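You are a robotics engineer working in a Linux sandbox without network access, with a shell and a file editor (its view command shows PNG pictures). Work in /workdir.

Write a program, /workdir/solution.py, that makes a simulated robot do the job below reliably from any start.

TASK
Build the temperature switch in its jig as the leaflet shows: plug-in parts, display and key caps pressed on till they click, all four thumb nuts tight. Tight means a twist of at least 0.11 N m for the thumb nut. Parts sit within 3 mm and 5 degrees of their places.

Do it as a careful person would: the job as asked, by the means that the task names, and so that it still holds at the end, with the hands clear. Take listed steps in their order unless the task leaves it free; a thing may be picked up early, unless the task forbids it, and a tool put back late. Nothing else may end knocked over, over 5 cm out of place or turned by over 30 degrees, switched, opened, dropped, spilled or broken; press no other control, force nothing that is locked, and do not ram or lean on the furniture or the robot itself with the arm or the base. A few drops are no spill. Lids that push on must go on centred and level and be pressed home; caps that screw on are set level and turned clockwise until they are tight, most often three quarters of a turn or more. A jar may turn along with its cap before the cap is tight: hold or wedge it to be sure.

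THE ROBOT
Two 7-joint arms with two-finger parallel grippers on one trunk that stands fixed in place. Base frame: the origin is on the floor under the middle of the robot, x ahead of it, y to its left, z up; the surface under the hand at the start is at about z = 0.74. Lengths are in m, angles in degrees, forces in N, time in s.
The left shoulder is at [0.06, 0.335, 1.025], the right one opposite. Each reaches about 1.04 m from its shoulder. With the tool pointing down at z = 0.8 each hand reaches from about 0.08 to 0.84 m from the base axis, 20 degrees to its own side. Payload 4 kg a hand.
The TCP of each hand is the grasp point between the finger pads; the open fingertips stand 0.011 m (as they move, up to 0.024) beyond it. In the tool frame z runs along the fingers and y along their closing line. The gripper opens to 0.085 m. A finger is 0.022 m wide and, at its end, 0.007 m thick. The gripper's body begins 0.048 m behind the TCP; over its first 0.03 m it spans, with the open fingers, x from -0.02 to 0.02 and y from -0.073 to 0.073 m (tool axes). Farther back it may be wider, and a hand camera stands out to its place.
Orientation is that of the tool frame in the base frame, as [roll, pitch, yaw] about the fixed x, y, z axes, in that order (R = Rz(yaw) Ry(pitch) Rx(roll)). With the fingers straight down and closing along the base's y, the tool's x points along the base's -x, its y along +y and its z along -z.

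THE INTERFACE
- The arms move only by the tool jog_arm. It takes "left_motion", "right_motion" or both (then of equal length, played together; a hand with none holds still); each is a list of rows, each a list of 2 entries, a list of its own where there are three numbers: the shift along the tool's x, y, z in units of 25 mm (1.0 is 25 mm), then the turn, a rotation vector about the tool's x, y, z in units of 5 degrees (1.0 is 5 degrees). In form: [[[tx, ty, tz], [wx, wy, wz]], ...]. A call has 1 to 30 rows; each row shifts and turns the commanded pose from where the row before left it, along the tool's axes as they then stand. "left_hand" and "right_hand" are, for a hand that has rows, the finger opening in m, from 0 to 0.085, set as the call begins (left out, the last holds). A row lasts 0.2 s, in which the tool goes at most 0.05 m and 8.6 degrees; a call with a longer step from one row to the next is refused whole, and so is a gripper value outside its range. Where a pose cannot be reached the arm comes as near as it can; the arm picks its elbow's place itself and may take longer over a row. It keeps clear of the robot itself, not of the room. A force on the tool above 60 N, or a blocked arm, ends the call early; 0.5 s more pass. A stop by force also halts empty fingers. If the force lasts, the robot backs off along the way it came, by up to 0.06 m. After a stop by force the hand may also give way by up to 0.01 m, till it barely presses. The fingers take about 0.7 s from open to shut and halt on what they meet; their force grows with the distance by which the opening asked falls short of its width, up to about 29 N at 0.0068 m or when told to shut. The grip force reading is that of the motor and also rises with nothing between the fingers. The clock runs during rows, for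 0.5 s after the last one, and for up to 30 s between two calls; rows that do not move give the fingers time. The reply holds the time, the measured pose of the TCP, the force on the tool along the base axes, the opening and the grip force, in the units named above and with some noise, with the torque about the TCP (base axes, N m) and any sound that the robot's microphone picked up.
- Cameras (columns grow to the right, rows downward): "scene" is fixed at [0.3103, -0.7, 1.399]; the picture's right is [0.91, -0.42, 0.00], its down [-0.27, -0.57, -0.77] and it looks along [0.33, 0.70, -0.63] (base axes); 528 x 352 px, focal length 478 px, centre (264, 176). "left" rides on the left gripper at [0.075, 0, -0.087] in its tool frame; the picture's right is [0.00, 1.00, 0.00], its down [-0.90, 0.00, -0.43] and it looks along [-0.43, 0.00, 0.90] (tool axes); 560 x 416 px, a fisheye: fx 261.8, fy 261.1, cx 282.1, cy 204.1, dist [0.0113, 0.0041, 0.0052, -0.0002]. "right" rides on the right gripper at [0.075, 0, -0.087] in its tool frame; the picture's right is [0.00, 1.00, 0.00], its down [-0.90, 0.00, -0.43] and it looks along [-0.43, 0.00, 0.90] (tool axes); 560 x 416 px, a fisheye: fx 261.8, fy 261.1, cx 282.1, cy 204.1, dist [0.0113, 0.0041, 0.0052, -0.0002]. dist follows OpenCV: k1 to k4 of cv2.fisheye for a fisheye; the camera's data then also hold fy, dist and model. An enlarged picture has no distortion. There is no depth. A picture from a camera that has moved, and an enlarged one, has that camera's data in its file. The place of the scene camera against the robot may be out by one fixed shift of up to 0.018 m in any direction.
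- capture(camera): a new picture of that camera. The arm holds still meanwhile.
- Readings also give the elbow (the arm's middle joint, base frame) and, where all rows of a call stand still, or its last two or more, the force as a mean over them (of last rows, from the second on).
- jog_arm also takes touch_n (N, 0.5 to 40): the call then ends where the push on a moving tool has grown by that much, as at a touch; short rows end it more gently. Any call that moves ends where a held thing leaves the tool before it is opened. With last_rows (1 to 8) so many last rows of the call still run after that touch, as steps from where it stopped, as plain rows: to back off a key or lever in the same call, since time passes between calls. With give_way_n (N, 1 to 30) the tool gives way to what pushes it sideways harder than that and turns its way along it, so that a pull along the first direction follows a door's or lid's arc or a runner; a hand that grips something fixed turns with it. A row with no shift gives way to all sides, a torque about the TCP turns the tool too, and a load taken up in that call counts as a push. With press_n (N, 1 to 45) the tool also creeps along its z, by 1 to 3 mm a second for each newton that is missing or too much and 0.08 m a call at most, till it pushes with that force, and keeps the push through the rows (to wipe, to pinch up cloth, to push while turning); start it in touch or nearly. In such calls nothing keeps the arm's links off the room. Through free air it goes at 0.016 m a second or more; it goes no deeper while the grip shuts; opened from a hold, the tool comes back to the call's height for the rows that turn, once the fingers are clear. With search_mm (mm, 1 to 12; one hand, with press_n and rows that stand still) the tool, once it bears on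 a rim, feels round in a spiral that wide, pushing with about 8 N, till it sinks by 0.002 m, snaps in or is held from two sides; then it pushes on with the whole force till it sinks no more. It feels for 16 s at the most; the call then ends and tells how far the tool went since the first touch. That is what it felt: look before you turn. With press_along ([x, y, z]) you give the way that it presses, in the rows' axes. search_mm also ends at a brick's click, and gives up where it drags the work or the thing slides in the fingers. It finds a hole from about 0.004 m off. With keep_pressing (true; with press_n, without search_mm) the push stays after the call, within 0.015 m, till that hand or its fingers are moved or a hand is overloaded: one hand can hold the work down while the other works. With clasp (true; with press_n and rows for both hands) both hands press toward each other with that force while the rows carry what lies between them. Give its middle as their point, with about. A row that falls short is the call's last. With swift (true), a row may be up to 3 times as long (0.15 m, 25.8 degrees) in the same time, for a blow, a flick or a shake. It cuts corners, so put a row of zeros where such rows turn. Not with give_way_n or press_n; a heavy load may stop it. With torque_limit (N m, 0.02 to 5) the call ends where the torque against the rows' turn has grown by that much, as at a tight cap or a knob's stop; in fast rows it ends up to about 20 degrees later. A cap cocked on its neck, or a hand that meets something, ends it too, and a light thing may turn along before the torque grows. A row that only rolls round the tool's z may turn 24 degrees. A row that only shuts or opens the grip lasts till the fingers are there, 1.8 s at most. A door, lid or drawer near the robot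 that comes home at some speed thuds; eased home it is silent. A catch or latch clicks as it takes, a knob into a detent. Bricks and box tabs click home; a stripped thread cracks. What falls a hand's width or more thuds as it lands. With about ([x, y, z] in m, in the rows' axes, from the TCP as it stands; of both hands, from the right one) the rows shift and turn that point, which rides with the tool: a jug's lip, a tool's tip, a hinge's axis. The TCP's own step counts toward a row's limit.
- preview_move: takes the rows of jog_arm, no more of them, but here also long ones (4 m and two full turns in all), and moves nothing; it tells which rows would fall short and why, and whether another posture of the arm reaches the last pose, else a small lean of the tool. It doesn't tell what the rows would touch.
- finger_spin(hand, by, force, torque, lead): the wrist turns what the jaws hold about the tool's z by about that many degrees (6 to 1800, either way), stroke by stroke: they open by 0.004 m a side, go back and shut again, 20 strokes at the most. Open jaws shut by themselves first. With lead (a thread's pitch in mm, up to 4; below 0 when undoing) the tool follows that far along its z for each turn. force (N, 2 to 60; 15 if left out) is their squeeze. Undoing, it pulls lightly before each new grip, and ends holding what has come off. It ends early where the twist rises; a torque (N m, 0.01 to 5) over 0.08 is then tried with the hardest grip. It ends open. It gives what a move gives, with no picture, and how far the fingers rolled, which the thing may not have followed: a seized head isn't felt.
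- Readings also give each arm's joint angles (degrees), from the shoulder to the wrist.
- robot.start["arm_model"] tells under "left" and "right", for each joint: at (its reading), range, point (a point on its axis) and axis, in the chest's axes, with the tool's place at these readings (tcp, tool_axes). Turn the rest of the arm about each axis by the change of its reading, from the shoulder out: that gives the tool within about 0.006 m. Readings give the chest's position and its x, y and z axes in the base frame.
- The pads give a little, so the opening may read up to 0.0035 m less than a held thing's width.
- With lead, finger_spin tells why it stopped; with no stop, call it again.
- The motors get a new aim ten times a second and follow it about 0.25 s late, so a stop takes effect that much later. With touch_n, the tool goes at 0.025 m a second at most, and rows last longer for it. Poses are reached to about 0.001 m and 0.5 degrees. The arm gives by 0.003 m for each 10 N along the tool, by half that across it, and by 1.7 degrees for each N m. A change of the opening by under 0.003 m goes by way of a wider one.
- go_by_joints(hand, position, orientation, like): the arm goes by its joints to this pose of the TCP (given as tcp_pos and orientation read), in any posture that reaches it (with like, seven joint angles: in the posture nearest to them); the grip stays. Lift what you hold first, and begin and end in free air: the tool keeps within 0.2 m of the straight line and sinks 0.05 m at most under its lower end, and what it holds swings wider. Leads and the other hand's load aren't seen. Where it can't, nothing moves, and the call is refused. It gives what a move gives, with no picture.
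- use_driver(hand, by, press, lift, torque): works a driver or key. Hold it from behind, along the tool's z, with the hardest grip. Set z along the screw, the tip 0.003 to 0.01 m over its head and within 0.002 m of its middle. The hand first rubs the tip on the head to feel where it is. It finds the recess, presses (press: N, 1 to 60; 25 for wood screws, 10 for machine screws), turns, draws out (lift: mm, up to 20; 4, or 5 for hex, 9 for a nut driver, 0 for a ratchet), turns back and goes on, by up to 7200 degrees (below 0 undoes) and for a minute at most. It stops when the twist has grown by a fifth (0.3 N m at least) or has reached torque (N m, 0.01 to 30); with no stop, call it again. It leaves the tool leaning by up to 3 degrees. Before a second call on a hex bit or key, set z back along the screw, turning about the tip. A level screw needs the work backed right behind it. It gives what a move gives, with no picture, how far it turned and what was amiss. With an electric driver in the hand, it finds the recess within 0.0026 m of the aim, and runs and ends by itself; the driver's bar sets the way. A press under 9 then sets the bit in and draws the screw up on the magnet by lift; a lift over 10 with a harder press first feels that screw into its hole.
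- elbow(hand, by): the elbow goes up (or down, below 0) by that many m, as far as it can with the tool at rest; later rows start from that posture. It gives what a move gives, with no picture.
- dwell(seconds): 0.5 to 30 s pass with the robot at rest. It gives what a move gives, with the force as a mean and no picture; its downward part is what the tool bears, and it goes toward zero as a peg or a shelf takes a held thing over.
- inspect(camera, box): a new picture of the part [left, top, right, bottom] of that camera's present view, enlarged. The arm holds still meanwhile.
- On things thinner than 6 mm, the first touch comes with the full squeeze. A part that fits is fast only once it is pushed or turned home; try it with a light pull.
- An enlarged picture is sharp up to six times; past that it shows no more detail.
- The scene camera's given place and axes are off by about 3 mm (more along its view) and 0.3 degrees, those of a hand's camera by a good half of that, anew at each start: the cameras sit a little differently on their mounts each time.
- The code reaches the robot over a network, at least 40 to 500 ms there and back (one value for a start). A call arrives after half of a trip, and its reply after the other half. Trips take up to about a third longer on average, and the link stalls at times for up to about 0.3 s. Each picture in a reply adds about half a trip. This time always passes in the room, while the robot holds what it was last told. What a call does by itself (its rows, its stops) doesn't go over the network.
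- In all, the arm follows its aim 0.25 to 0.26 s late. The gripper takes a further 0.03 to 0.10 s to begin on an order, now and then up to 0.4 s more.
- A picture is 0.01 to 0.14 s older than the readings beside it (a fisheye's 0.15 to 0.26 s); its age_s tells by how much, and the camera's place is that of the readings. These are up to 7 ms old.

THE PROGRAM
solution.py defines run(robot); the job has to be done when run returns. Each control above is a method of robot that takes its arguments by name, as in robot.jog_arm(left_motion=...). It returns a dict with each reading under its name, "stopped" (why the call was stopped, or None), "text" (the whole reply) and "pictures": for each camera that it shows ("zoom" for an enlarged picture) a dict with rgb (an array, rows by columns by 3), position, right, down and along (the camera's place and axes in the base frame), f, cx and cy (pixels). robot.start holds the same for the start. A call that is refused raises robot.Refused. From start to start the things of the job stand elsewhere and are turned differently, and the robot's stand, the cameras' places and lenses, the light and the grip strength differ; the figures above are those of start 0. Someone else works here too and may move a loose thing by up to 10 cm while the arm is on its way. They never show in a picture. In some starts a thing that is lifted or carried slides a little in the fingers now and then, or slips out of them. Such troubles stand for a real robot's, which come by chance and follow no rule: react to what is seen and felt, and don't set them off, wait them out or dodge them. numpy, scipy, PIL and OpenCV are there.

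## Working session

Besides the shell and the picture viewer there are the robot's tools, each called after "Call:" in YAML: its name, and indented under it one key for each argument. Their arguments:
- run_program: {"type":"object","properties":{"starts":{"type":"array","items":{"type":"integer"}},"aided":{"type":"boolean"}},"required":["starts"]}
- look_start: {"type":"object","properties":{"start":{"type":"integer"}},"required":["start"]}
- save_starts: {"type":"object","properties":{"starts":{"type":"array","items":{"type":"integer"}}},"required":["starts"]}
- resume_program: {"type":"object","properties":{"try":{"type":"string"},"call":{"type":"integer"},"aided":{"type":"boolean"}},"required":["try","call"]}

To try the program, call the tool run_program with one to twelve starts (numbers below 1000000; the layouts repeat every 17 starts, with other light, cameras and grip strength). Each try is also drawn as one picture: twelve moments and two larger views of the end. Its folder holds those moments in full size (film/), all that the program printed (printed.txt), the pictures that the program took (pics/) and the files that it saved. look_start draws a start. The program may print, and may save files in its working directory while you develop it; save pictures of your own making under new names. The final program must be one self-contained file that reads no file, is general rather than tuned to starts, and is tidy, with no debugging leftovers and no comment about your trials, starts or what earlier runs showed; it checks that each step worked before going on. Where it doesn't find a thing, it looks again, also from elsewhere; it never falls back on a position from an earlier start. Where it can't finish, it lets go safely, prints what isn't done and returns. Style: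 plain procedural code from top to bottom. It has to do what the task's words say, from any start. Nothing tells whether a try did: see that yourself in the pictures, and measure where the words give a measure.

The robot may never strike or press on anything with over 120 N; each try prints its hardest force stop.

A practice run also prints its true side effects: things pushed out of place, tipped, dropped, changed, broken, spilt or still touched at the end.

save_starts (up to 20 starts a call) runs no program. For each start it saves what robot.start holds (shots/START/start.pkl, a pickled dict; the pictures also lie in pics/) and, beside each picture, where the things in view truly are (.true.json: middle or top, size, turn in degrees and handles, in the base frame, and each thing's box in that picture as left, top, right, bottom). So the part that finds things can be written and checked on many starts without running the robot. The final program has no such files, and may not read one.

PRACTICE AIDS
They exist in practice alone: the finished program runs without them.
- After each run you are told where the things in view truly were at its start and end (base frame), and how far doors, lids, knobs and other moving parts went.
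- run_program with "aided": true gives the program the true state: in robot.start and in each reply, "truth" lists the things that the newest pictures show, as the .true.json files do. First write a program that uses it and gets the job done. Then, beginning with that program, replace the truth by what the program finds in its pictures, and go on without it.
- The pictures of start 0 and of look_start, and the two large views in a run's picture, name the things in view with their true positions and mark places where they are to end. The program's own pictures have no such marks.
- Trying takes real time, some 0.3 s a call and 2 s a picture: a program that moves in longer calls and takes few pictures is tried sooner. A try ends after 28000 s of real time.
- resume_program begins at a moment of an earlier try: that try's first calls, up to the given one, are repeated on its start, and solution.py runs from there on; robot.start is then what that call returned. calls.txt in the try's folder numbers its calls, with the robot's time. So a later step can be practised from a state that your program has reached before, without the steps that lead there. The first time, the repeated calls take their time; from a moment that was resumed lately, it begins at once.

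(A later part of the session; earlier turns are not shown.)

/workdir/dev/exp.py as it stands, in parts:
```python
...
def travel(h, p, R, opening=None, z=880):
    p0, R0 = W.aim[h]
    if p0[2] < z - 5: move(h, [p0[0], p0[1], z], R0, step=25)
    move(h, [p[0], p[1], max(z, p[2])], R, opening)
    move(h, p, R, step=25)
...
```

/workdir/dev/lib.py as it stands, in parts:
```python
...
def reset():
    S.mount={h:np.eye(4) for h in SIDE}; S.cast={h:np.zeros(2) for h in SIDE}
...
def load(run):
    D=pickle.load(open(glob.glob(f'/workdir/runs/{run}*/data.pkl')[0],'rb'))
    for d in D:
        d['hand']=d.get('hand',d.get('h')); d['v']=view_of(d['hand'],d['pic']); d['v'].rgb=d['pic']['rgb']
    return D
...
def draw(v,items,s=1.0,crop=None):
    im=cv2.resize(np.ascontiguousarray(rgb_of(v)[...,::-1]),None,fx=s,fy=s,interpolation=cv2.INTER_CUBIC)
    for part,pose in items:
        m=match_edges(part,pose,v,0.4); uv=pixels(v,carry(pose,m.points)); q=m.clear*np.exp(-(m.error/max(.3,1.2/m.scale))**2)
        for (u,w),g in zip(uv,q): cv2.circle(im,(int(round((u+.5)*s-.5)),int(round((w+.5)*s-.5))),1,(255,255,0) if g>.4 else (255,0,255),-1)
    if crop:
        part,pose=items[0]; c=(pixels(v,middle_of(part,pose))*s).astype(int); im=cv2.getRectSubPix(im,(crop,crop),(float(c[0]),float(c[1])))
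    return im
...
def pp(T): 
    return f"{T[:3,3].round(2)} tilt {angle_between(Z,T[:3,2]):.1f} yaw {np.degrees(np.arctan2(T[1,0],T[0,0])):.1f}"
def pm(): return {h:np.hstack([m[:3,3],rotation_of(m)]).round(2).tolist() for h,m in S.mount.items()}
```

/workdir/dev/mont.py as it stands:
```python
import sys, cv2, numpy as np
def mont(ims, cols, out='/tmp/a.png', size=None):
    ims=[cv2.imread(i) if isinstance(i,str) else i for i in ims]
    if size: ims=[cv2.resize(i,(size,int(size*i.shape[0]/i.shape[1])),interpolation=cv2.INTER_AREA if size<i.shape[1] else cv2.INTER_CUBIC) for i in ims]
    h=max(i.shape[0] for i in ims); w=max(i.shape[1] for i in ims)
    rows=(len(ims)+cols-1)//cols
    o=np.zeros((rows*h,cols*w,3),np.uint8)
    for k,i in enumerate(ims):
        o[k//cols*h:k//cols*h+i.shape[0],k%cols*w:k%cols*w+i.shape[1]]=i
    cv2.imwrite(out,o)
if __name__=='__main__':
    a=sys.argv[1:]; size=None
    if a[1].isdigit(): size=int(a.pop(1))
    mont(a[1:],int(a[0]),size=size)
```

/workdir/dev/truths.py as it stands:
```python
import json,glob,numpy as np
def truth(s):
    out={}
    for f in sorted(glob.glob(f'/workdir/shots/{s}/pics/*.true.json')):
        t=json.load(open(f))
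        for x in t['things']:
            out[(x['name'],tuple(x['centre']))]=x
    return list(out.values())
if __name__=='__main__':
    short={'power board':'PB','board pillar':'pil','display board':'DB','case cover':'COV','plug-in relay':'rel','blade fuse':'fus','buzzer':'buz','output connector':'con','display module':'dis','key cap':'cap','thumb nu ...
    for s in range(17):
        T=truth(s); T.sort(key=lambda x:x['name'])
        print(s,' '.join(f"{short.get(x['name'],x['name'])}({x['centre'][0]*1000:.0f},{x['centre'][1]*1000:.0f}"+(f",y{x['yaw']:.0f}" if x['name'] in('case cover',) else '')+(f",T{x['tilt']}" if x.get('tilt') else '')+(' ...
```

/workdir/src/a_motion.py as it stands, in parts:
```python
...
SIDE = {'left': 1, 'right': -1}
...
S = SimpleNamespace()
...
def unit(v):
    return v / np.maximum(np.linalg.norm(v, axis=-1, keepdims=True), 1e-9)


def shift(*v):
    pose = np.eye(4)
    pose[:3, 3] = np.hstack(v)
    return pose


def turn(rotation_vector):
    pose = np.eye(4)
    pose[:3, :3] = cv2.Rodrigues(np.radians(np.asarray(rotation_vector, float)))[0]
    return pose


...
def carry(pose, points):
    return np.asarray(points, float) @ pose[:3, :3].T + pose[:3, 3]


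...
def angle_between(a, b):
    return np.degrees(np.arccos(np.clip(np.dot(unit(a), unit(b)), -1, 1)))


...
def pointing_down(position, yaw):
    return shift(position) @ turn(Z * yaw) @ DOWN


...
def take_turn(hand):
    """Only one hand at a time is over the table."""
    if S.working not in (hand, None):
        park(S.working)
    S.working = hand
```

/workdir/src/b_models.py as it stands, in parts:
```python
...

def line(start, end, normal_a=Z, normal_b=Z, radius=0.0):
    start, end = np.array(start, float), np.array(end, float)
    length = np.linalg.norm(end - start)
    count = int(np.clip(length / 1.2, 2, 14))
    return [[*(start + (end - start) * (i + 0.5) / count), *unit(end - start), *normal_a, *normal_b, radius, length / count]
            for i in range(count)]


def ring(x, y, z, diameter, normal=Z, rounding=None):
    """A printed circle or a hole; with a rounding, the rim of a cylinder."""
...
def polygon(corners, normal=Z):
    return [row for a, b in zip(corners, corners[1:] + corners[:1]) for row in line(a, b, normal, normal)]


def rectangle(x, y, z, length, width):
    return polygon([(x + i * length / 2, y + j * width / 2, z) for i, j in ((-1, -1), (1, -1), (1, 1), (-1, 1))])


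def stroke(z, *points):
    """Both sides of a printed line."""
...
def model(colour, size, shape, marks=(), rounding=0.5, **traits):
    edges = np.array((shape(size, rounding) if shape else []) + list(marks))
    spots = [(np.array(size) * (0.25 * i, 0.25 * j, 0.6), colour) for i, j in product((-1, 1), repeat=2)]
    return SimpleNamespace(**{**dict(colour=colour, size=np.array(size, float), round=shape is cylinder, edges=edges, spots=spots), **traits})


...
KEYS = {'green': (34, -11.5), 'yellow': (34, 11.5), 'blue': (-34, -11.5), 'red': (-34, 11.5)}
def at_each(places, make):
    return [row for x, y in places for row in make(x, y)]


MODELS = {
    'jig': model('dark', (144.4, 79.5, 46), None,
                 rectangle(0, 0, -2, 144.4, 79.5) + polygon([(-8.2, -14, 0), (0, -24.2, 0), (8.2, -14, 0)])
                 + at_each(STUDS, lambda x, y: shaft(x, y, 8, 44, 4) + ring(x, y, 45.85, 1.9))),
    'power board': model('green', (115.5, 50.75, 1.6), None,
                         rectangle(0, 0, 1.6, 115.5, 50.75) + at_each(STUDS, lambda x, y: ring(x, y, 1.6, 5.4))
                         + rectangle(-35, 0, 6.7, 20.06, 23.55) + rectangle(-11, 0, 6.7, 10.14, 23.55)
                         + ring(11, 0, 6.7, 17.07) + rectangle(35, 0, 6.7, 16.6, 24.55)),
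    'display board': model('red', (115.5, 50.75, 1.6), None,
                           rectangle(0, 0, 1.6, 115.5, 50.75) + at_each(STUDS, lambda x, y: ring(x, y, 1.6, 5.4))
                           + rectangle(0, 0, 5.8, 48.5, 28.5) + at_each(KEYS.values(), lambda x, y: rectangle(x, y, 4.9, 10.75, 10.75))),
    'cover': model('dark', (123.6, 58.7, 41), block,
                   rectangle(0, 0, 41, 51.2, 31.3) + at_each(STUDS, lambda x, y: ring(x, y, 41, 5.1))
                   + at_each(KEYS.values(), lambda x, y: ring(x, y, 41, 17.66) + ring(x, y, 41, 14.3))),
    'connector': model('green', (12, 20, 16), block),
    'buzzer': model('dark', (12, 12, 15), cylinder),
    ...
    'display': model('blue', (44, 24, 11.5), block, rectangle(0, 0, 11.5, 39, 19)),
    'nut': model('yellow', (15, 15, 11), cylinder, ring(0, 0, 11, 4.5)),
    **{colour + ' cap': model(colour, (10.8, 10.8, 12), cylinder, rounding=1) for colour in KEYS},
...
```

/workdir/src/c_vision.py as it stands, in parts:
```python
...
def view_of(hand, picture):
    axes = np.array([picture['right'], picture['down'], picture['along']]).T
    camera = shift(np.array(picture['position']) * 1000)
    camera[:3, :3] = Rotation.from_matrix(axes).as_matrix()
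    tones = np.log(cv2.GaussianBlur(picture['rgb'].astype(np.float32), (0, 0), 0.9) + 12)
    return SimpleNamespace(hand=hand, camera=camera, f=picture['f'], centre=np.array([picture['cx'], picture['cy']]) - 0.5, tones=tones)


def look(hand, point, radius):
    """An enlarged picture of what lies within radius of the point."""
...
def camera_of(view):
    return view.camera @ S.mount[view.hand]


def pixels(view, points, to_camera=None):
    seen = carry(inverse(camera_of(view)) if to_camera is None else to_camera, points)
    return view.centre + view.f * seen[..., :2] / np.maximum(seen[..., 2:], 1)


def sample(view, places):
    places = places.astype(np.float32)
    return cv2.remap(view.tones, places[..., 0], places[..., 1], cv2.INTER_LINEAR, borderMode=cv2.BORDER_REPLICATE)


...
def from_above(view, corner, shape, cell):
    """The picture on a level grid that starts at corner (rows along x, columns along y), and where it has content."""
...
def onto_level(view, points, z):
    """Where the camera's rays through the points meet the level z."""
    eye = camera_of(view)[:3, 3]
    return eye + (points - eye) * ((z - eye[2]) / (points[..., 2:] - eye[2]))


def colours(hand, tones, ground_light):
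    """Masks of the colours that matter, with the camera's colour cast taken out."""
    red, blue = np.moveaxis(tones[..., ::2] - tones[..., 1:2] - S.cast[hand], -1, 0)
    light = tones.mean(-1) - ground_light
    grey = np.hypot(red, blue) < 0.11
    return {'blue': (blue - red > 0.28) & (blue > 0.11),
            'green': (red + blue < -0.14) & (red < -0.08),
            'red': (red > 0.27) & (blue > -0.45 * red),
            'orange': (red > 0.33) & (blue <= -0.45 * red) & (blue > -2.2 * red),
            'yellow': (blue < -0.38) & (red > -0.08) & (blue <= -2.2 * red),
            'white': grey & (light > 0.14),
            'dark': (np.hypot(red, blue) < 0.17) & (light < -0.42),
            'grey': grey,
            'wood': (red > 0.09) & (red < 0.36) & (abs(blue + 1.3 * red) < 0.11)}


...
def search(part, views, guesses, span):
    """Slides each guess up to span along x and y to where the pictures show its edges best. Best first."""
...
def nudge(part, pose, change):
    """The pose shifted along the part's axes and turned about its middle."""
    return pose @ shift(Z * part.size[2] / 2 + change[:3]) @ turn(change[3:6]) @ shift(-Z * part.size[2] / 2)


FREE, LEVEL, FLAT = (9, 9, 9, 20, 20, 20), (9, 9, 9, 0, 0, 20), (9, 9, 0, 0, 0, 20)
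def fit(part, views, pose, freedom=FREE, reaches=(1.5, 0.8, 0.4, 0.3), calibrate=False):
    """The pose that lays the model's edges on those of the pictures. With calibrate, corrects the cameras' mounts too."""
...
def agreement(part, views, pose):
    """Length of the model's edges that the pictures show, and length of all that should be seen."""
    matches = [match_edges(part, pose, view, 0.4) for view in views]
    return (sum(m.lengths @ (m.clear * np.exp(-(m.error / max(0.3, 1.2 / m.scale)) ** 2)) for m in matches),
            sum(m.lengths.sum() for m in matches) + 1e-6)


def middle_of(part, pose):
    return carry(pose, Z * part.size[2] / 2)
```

View /tmp/a.png

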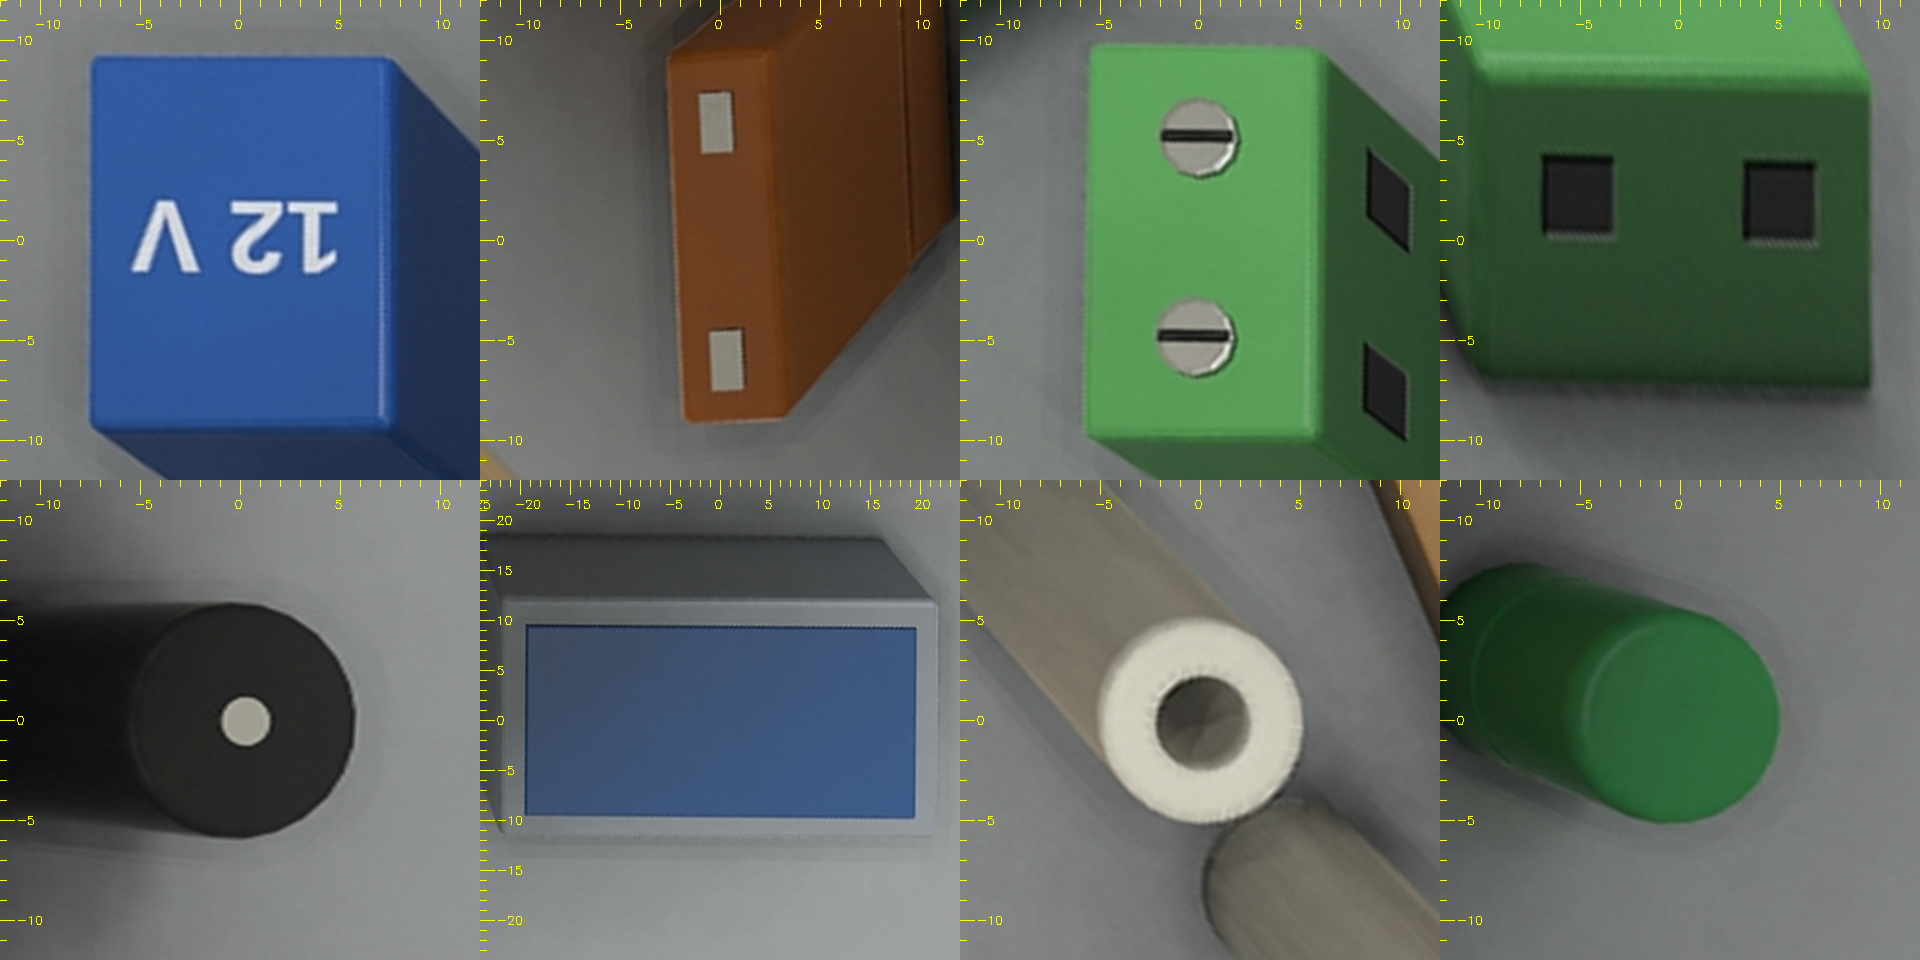

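```bash
cd /workdir && python3 - <<'EOF'
import re
s=open('src/b_models.py').read()
a=s.index("    'connector': model("); b=s.index("    'nut': model(")
s=s[:a]+"""    'connector': model('green', (12, 20, 16), block,
                       at_each([(0, 5), (0, -5)], lambda x, y: ring(x, y, 16.3, 3.9) + polygon(
                           [(6.1, y + i * 1.8, 10.1 + j * 2) for i, j in SQUARE], X))),
    'buzzer': model('dark', (12, 12, 15), cylinder, ring(0, 0, 15, 2.4)),
    'fuse': model('orange', (5.8, 19, 18), block, rectangle(0, 5.95, 18, 1.6, 3) + rectangle(0, -5.95, 18, 1.6, 3)),
    'relay': model('blue', (15.5, 19, 16.5), block,
                   stroke(16.5, (-3.65, 1.6), (-3.65, -1.3)) + stroke(16.5, (-4.9, -1.65), (0.45, -1.65))
                   + stroke(16.5, (-1.7, -1.2), (-0.05, 0.6), (-0.8, 1.4)) + stroke(16.5, (2.45, 1.55), (3.7, -1.7), (5.05, 1.55))),
    'pillar': model('white', (10, 10, 22), cylinder, ring(0, 0, 22, 4.7) + ring(0, 0, 0, 4.7, -Z)),
    'display': model('blue', (44, 24, 11.5), block, rectangle(0, 0, 11.5, 39, 19.2)),
"""+s[b:]
s=s.replace("for i, j in ((-1, -1), (1, -1), (1, 1), (-1, 1))])","for i, j in SQUARE])")
s=s.replace("\ndef line(start","\nSQUARE = ((-1, -1), (1, -1), (1, 1), (-1, 1))\n\n\ndef line(start",1)
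open('src/b_models.py','w').write(s)
EOF
cat > src/d_survey.py <<'EOF'


# ---------------------------------------------------------------- survey of the table

MAP_CORNER, MAP_SHAPE = np.array([300., -580.]), (700, 1160)
BLOB_COLOURS = ('blue', 'green', 'red', 'orange', 'yellow', 'white', 'dark', 'wood')


def disc(radius):
    return cv2.getStructuringElement(cv2.MORPH_ELLIPSE, (2 * radius + 1, 2 * radius + 1))


def opened(mask, radius):
    return cv2.morphologyEx(mask.astype(np.uint8), cv2.MORPH_OPEN, disc(radius))


def painted(heights, points, value):
    """Raises the map to value within the convex outline of the points."""
    hull = cv2.convexHull(np.round((points[:, :2] - MAP_CORNER)[:, ::-1] * 16).astype(np.int32))
    return np.maximum(heights, cv2.fillConvexPoly(np.zeros_like(heights), hull, float(value), shift=4))


def map_at(grid, points):
    cells = np.clip(np.round(points[..., :2] - MAP_CORNER).astype(int), 0, np.array(MAP_SHAPE) - 1)
    return grid[cells[..., 0], cells[..., 1]]


def overview(offset=(0, 0)):
    """Eight pictures that cover the table between them."""
    views = []
    for hand in sorted(SIDE, key=lambda h: h != S.working):
        take_turn(hand)
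        for y in (70 + offset[1], 300 + offset[1]):
            travel(hand, pointing_down([650 + offset[0], SIDE[hand] * (y + 75), 1010], 90 * SIDE[hand]), width=85, rest=2)
            views += [look(hand, [x, SIDE[hand] * (y + 40), S.mat], 158) for x in (540, 765)]
    return views


def chart(views):
    """Finds the mat, the tall things beside it and the patches of colour that may be parts."""
    flats = [from_above(view, np.array([*MAP_CORNER, S.mat]), MAP_SHAPE, 1) for view in views]
    for hand in SIDE:
        tones = np.vstack([flat[inside][::7] for view, (flat, inside) in zip(views, flats) if view.hand == hand])
        chroma = tones[:, ::2] - tones[:, 1:2]
        S.cast[hand] = np.median(chroma[abs(chroma[:, 0] - chroma[:, 1]) < 0.2], axis=0)
    seen = np.any([inside for _, inside in flats], axis=0)
    plain, wood = seen.copy(), np.zeros_like(seen)
    for view, (flat, inside) in zip(views, flats):
        masks = colours(view.hand, flat, 0)
        smooth = np.hypot(*np.gradient(flat.mean(2))) < 0.035
        plain &= ~inside | masks['grey'] & smooth
        wood |= inside & masks['wood']
    _, labels, stats, _ = cv2.connectedComponentsWithStats(opened(plain, 3))
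    plain = labels == 1 + np.argmax(stats[1:, cv2.CC_STAT_AREA])
    centre, size, angle = cv2.minAreaRect(np.argwhere(plain).astype(np.float32))
    rim = cv2.boxPoints((centre, np.array(size) + 7, angle)) + MAP_CORNER
    S.on_mat = painted(np.zeros(MAP_SHAPE, np.float32), rim, 1) > 0
    S.blobs, pale = [], np.zeros_like(seen)
    for view, (flat, inside) in zip(views, flats):
        known = (plain & inside).astype(np.float32)
        light = flat.mean(2)
        weight, total = (cv2.blur(cv2.blur(image, (45, 45)), (45, 45)) for image in (known, known * light))
        usual = (known * light).sum() / max(known.sum(), 1)
        masks = colours(view.hand, flat, (total + 0.02 * usual) / (weight + 0.02))
        ground = inside & (masks['wood'] | S.on_mat & masks['grey'] & ~masks['dark'])
        masks['wood'] = masks['wood'] & (cv2.erode(S.on_mat.astype(np.uint8), disc(7)) > 0)
        pale |= inside & ~masks['dark']
        S.blobs += [blob for colour in BLOB_COLOURS for blob in blobs_in(view, masks[colour] & inside, ground, inside, colour)]
    S.blobs.sort(key=lambda blob: blob.slant)
    S.blobs = [blob for i, blob in enumerate(S.blobs) if not any(
        other.colour == blob.colour and other.view is not blob.view
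        and np.linalg.norm(other.place - blob.place) < 8 + 0.3 * max(other.area, blob.area) ** 0.5 for other in S.blobs[:i])]
    S.walls = opened(seen & ~wood & ~S.on_mat & pale, 2)
    _, labels, stats, _ = cv2.connectedComponentsWithStats(S.walls)
    S.walls &= stats[labels, cv2.CC_STAT_AREA] > 4000
    S.walls = cv2.morphologyEx(S.walls, cv2.MORPH_CLOSE, disc(12))


def blobs_in(view, mask, ground, inside, colour):
    """Patches of the mask that have mat or table round most of them."""
    mask = opened(cv2.morphologyEx(mask.astype(np.uint8), cv2.MORPH_CLOSE, disc(1)), 1)
    blobs = []
    for contour in cv2.findContours(mask, cv2.RETR_EXTERNAL, cv2.CHAIN_APPROX_NONE)[0]:
        hull = cv2.convexHull(contour)[:, 0, ::-1].astype(float)
        area, middle = cv2.contourArea(cv2.convexHull(contour)) + len(contour) / 2, contour[:, 0, ::-1].mean(0)
        edge = contour[:, 0, ::-1] + 0.0
        around = [edge + unit(edge - middle) * distance + MAP_CORNER for distance in (4, 8, 12)]
        if not 12 < area < 18000 or max(map_at(ground, ring_).mean() for ring_ in around) < 0.55:
            continue
        height = S.mat + {'white': 20, 'wood': 3}.get(colour, 9)
        points = onto_level(view, np.column_stack([hull + MAP_CORNER, np.full(len(hull), S.mat)]), height)
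        place = onto_level(view, np.array([*(middle + MAP_CORNER), S.mat]), height)
        slant = angle_between(Z, camera_of(view)[:3, 3] - place) + 90 * (not map_at(inside, around[0]).all())
        blobs.append(SimpleNamespace(colour=colour, place=place, points=points, area=area, slant=slant, view=view, ruled_out=set()))
    return blobs
EOF
cat > dev/t3.py <<'EOF'
from lib import *
from truths import truth
def chartpic(views):
    im=np.zeros((*MAP_SHAPE,3),np.uint8); best=np.full(MAP_SHAPE,1e9); r,c=np.indices(MAP_SHAPE)
    for v in views:
        t,ins=from_above(v,np.array([*MAP_CORNER,S.mat]),MAP_SHAPE,1); e=camera_of(v)[:2,3]-MAP_CORNER
        d=np.where(ins,np.hypot(r-e[0],c-e[1]),1e9); m=d<best; best[m]=d[m]; im[m]=np.clip(np.exp(t[m])-12,0,255)[:,::-1]
    for m,col in((S.on_mat,(0,255,0)),(S.walls,(0,0,255))): cv2.drawContours(im,cv2.findContours(m.astype(np.uint8),cv2.RETR_LIST,1)[0],-1,col,1)
    for b in S.blobs:
        p=(b.points[:,:2]-MAP_CORNER)[:,::-1].astype(np.int32); cv2.polylines(im,[p],True,(255,0,255),1)
        cv2.putText(im,f"{b.colour[:3]}{b.area:.0f}",tuple((p.max(0)+[0,4]).tolist()),0,.45,(255,255,0))
    return im
if __name__=='__main__':
    ims=[]
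    for run in sys.argv[1:]:
        reset(); S.mat=750.6; V=[d['v'] for d in load(run)[:8]]; t=time.time(); chart(V); print(run,time.time()-t,len(S.blobs),S.cast); ims.append(chartpic(V)[40:660,60:1120])
    mont(ims,2,size=980)
EOF
cd dev && python3 t3.py 013_start0 013_start3 013_start5 013_start6
```

```text
013_start0 1.1968543529510498 52 {'left': array([ 0.03, -0.05], dtype=float32), 'right': array([-0.01, -0.01], dtype=float32)}
013_start3 1.143908977508545 57 {'left': array([0.03, 0.  ], dtype=float32), 'right': array([-0.01,  0.03], dtype=float32)}
013_start5 1.1329569816589355 52 {'left': array([-0.01, -0.01], dtype=float32), 'right': array([-0.02, -0.01], dtype=float32)}
013_start6 1.1116001605987549 50 {'left': array([ 0.  , -0.01], dtype=float32), 'right': array([-0.05,  0.01], dtype=float32)}
```

View /tmp/a.png

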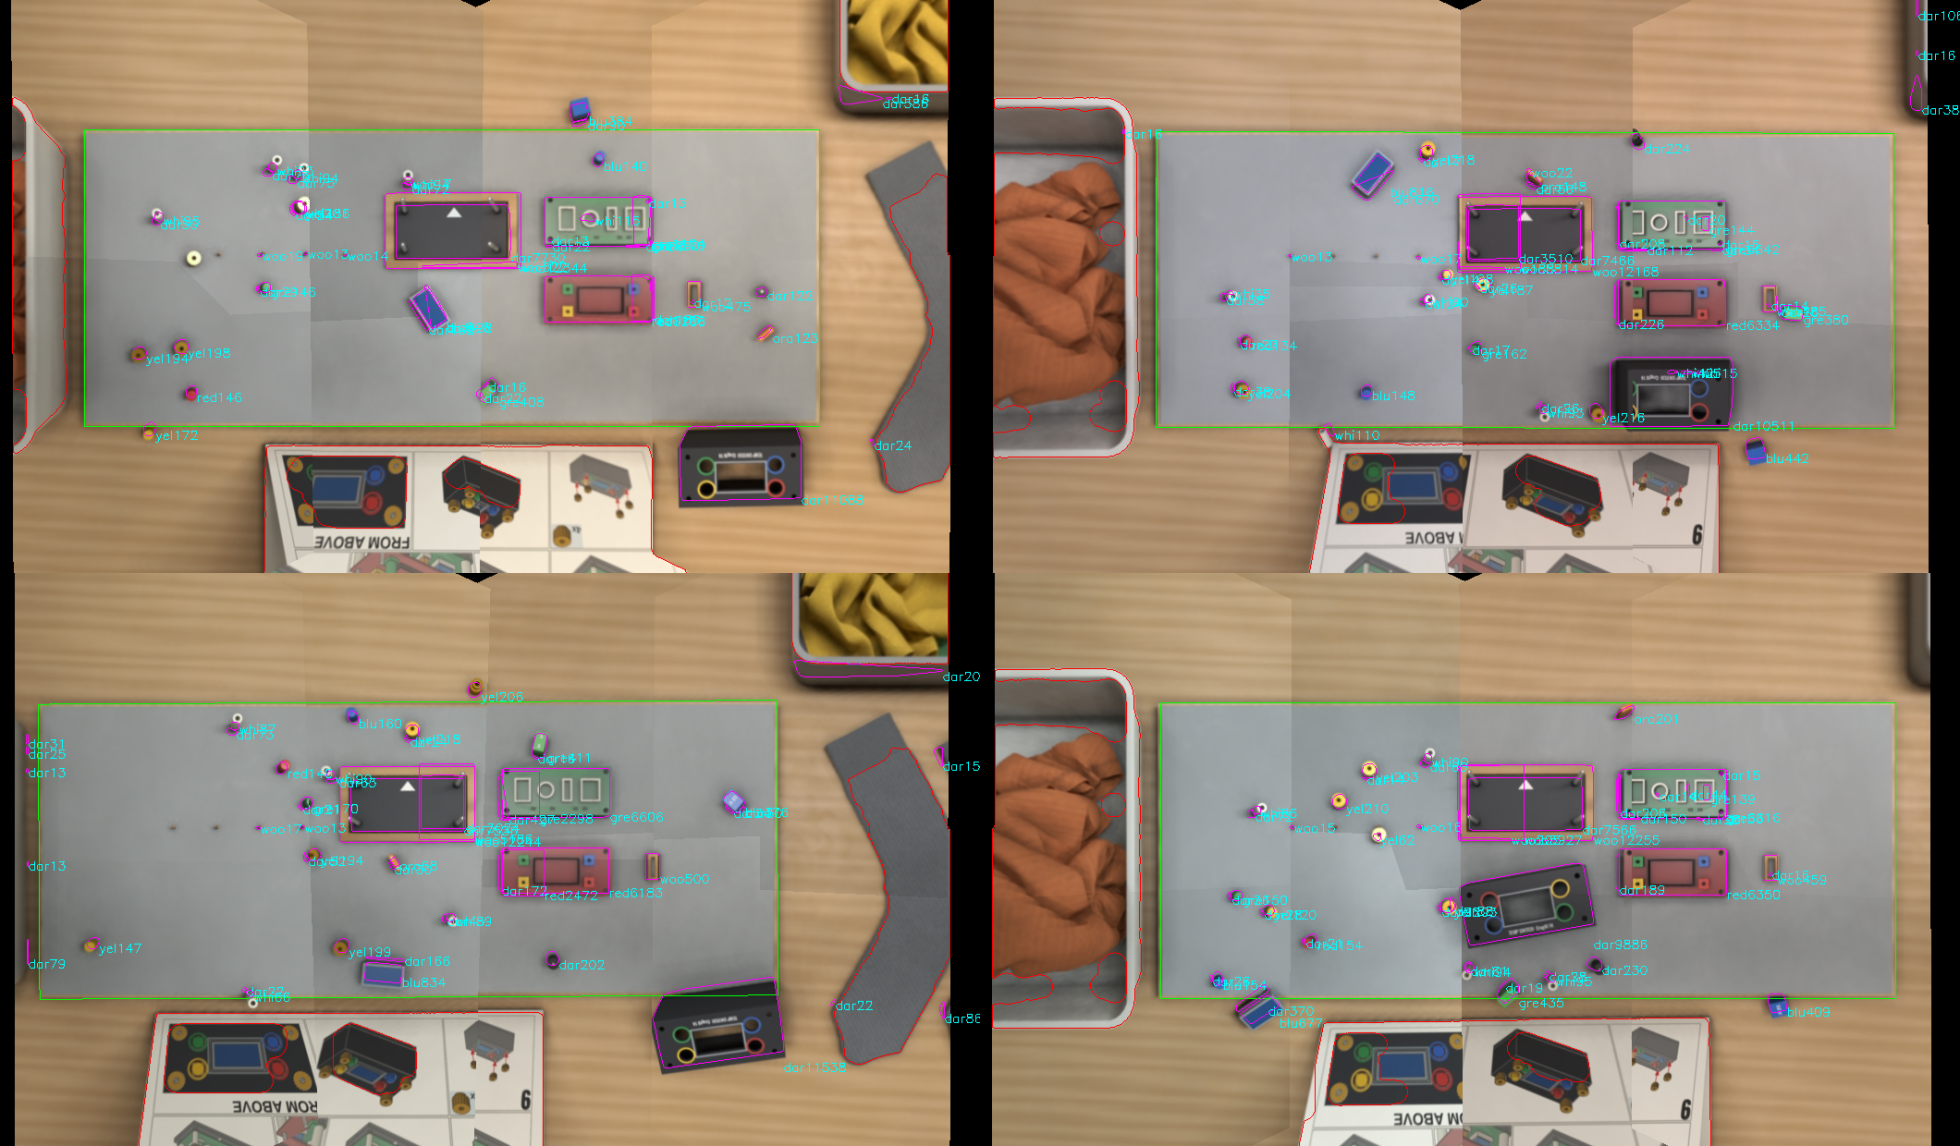

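```bash
cd /workdir && python3 - <<'EOF'
s=open('src/c_vision.py').read()
s=s.replace("""'yellow': (blue < -0.38) & (red > -0.08) & (blue <= -2.2 * red),""","""'yellow': (blue < np.where(light > 0.25, -0.1, -0.38)) & (red > -0.08) & (blue <= -2.2 * red),""")
s+='''

def has_colours(part, views, pose):
    """The largest share of the part's spots that show their colour in one picture."""
    shares = []
    for view in views:
        tones = sample(view, pixels(view, carry(pose, [point for point, _ in part.spots]))[None])[0]
        masks = colours(view.hand, tones, np.percentile(view.tones[::8, ::8].mean(2), 65))
        shares.append(np.mean([masks[colour][i] for i, (_, colour) in enumerate(part.spots)]))
    return max(shares)


def resting_poses(part, place, levels, lying):
    """The ways in which the part may rest at this place: upright, or else on any other face."""
    faces = [0 * X]
    if lying:
        faces = [X * 90, X * 180] if part.round else [X * 90, X * -90, Y * 90, Y * -90, X * 180]
    poses = []
    for face, level in product(faces, levels):
        height = abs(turn(face)[2, :3]) @ part.size / 2
        yaws = [0] if part.round and face[0] != 90 else np.arange(0, 360, 6 if part.size.max() < 30 else 4)
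        poses += [shift(place[:2], level + height) @ turn(Z * yaw) @ turn(face) @ shift(-Z * part.size[2] / 2) for yaw in yaws]
    return poses


def best_fit(part, views, guesses, span, freedom=FREE):
    """Refines the best few guesses, each also turned end for end. Gives merit, share of edges seen and pose."""
    tried, results = [], []
    for _, pose in search(part, views, guesses, span):
        if len(tried) < 5 and all(abs(pose - other)[:3, :3].max() > 0.3 or abs(pose - other).max() > 3 for other in tried):
            tried.append(pose)
            pose = fit(part, views, pose, freedom, np.array([5, 3.5, 2, 1, 0.8]) * max(0.4, part.size.max() / 150))
            for flip in [0 * Z] + ([] if part.round else [Z * 180]) + ([X * 180, Y * 180] if freedom == FREE else []):
                twin = fit(part, views, nudge(part, pose, np.hstack([0 * Z, flip])), freedom, (0.4, 0.3))
                shown, expected = agreement(part, views, twin)
                if has_colours(part, views, twin) >= 0.5:
                    results.append((shown - 0.4 * expected, shown / expected, twin))
    return max(results, key=lambda result: result[0], default=(-np.inf, 0, guesses[0]))
'''
open('src/c_vision.py','w').write(s)
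s=open('src/d_survey.py').read()
s=s.replace("if not 12 < area < 18000 or","if not (100 if colour == 'dark' else 10) < area < 18000 or")
s=s.replace("""    S.blobs = [blob for i, blob in enumerate(S.blobs) if not any(
        other.colour == blob.colour and other.view is not blob.view
        and np.linalg.norm(other.place - blob.place) < 8 + 0.3 * max(other.area, blob.area) ** 0.5 for other in S.blobs[:i])]
""","""    S.blobs = [blob for i, blob in enumerate(S.blobs) if not any(
        other.colour == blob.colour and other.view is not blob.view and other.area > 0.5 * blob.area
        and np.linalg.norm(other.place - blob.place) < 3 + 0.7 * other.area ** 0.5 for other in S.blobs[:i])]
""")
open('src/d_survey.py','w').write(s)
s=open('src/b_models.py').read()
s=s.replace("""at_each(KEYS.values(), lambda x, y: rectangle(x, y, 4.9, 10.75, 10.75))),""","""at_each(KEYS.values(), lambda x, y: rectangle(x, y, 4.9, 10.75, 10.75)),
                           spots=[((x + 3.8 * i, y + 3.8 * j, 4.9), colour) for colour, (x, y) in KEYS.items() for i, j in SQUARE]),""")
s=s.replace("""ring(x, y, 41, 17.66) + ring(x, y, 41, 14.3))),""","""ring(x, y, 41, 17.66) + ring(x, y, 41, 14.3)),
                   spots=[((x + 5.65 * i, y + 5.65 * j, 41), colour) for colour, (x, y) in KEYS.items() for i, j in SQUARE]),""")
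s=s.replace("""ring(x, y, 45.85, 1.9))),""","""ring(x, y, 45.85, 1.9)),
                 spots=[((0, -18, 0), 'white'), ((0, 18, 0), 'dark'), ((0, 35, -2), 'wood')]),""")
s=s.replace("""rectangle(35, 0, 6.7, 16.6, 24.55)),""","""rectangle(35, 0, 6.7, 16.6, 24.55),
                         spots=[((30 * i, 19 * j, 1.6), 'green') for i, j in SQUARE]),""")
s=s.replace("""ring(0, 0, 0, 4.7, -Z)),""","""ring(0, 0, 0, 4.7, -Z), spots=[((0, 0, 11), 'pale')]),""")
open('src/b_models.py','w').write(s)
s=open('src/c_vision.py').read()
s=s.replace("""            'grey': grey,
""","""            'grey': grey,
            'pale': (np.hypot(red, blue) < 0.3) & (light > -1),
""")
open('src/c_vision.py','w').write(s)
EOF
cd dev && cat > t4.py <<'EOF'
from lib import *
NAMES={'board pillar':['pillar'],'case cover':['cover'],'plug-in relay':['relay'],'blade fuse':['fuse'],'output connector':['connector'],'display module':['display'],'key cap':[c+' cap' for c in KEYS]}
D=load(sys.argv[1]); S.mat=750.6
V=[d['v'] for d in D if isinstance(d['tag'],str) and d['tag']=='jig']; J=D[8]['P']
p=fit(MODELS['jig'],V,shift(J[:2],756.6)@turn(Z*-90),LEVEL,(5,4,3,2,1,.6,.4,.3,.3),True); print(pp(p),pm()); chart([d['v'] for d in D[:8]])
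C=[d for d in D if not isinstance(d['tag'],str)]; ims=[]
for a,b in zip(C[::2],C[1::2]):
    t=a['tag']; P=a['P']+[3,-3,0]; views=[a['v'],b['v']]
    for k in NAMES.get(t['name'],[t['name']]):
        m=MODELS[k]; t0=time.time(); lev=[760] if 'board' in k else [750.6,740] if P[0]>785 or P[0]<495 else [750.6]
        r1=best_fit(m,views,resting_poses(m,P,lev,False),12); t1=time.time()
        r2=best_fit(m,views,resting_poses(m,P,lev,True),12) if m.size.max()<50 else (-99,0,r1[2])
        r=max(r1,r2,key=lambda r:r[0])
        if r[1]>0:
            print(f"{k:13} up {r1[0]:.0f} {r1[1]:.2f} ly {r2[0]:.0f} {r2[1]:.2f}",middle_of(m,r[2])-a['P'],pp(r[2])[-20:],'| true',t['tilt'],t['yaw'],f'{t1-t0:.1f}s {time.time()-t1:.1f}s')
            ims+=[draw(v,[(m,r[2])],1 if m.size.max()<30 else .6 if m.size.max()<50 else .4,240) for v in views]
mont(ims,8)
EOF
python3 t4.py 015_start20
```

```text
[590.13  69.54 756.11] tilt 0.0 yaw -90.1 {'left': [-1.97, 0.39, 0.03, 0.27, 0.21, -0.2], 'right': [-1.13, -1.82, -2.87, -0.07, -0.06, 0.0]}
yellow cap    up 27 0.70 ly 38 0.83 [-0.64 -0.34 -1.55] tilt 177.0 yaw -16.7 | true 0 89.0 0.0s 0.2s
pillar        up 43 0.73 ly 43 0.73 [-0.57 -0.49 -0.62] tilt 178.3 yaw -26.1 | true 0 129.0 0.1s 0.2s
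display       up 125 0.65 ly 114 0.62 [-0.47 -0.63 -1.23] ] tilt 2.5 yaw 140.1 | true 0 140.0 0.3s 0.5s
blue cap      up 42 0.87 ly 42 0.86 [-0.89 -0.42 -1.26] tilt 178.1 yaw -12.8 | true 0 0.0 0.0s 0.2s
pillar        up -7 0.35 ly 14 0.50 [-0.14 -2.36 -2.41]  tilt 86.8 yaw 120.1 | true 116 106.0 0.1s 0.2s
red cap       up 3 0.43 ly 33 0.76 [-0.87 -0.64 -0.99] ] tilt 0.5 yaw -11.5 | true 0 56.0 0.0s 0.2s
pillar        up 31 0.64 ly 28 0.62 [-0.51 -0.59 -1.02] tilt 177.0 yaw -17.4 | true 0 -135.0 0.1s 0.2s
green cap     up 37 0.81 ly 35 0.79 [ 0.02 -0.4  -1.55] tilt 177.7 yaw 178.7 | true 0 77.0 0.1s 0.2s
fuse          up 40 0.68 ly 37 0.66 [ 0.23 -0.48 -1.73] ] tilt 2.4 yaw -37.4 | true 0 142.0 0.2s 0.4s
pillar        up 30 0.63 ly 31 0.64 [ 0.08  0.1  -2.05]  tilt 0.5 yaw -143.8 | true 0 -118.0 0.1s 0.2s
buzzer        up 49 0.80 ly 51 0.81 [ 0.24 -0.13 -1.59] ] tilt 1.3 yaw -16.4 | true 0 140.0 0.1s 0.2sTraceback (most recent call last):
  File "/workdir/dev/t4.py", line 11, in <module>
    r1=best_fit(m,views,resting_poses(m,P,lev,False),12); t1=time.time()
  File "<string>", line 507, in best_fit
  File "<string>", line 454, in fit
  File "<string>", line 417, in match_edges
  File "<string>", line 417, in <genexpr>
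  File "<string>", line 320, in sample
cv2.error: OpenCV(4.12.0) /io/opencv/modules/imgproc/src/imgwarp.cpp:1703: error: (-215:Assertion failed) !_map1.empty() in function 'remap'
```

View /tmp/a.png

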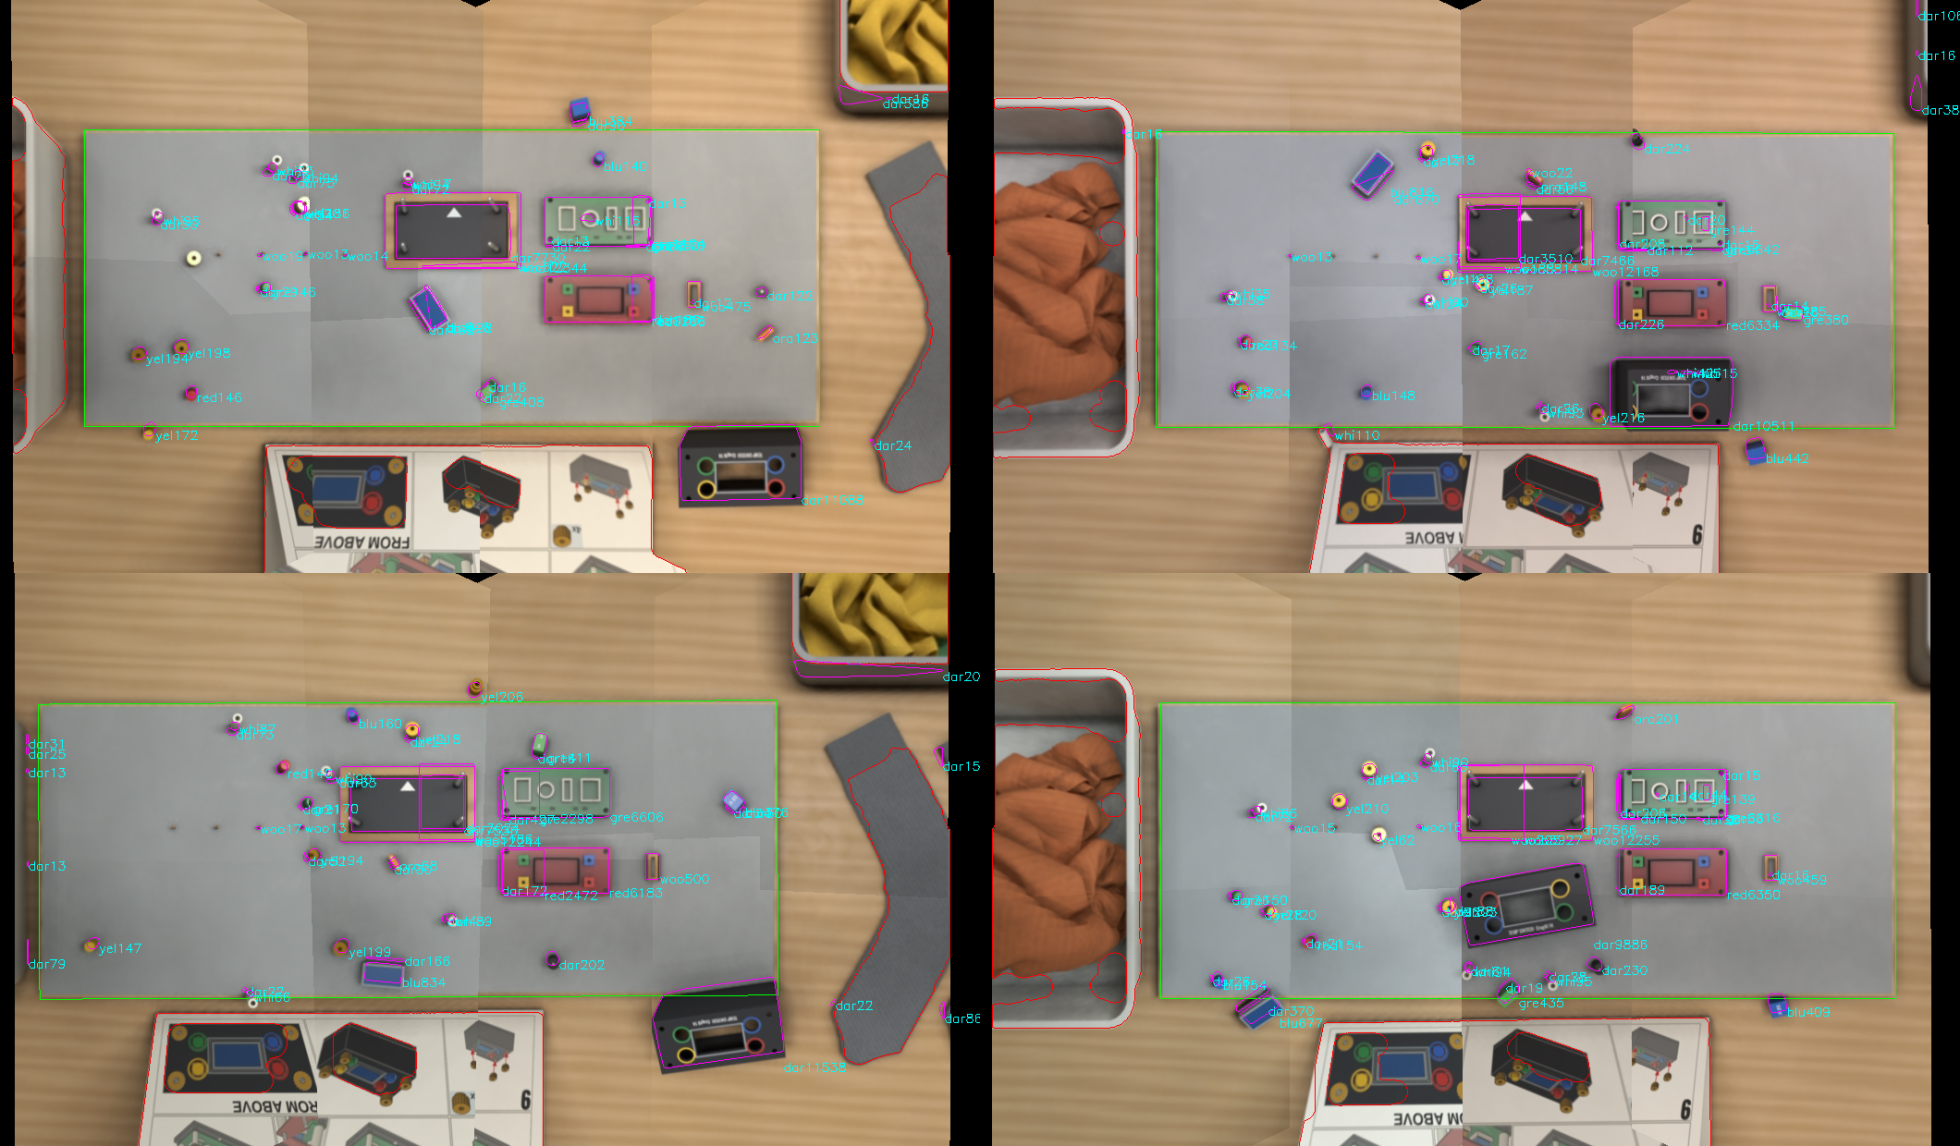

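```bash
cd /workdir && cat runs/012_start8/pics/367_zoom.json | cut -c1-600; cat >> dev/lib.py <<'EOF'
def pic(run,n,hand='left'):
    f=glob.glob(f'/workdir/runs/{run}*/pics/{n:03d}_zoom.json')[0]; j=json.load(open(f)); j['rgb']=cv2.imread(f[:-4]+'png')[...,::-1].copy()
    v=view_of(hand,j); v.rgb=j['rgb']; return v
EOF
python3 dev/mont.py 5 380 runs/012_start8/pics/{367,371,385,390,396}_zoom.png $(ls runs/005_start0/pics/*zoom.png | sed -n '1,4p;12p')
```

```text
{"position": [0.5544, -0.1715, 0.9361], "right": [0.8684, 0.4959, -0.0076], "down": [0.451, -0.7831, 0.4281], "along": [0.2063, -0.3752, -0.9037], "f": 1637.6, "cx": 287.3, "cy": 800.3, "age_s": 0.214}
```

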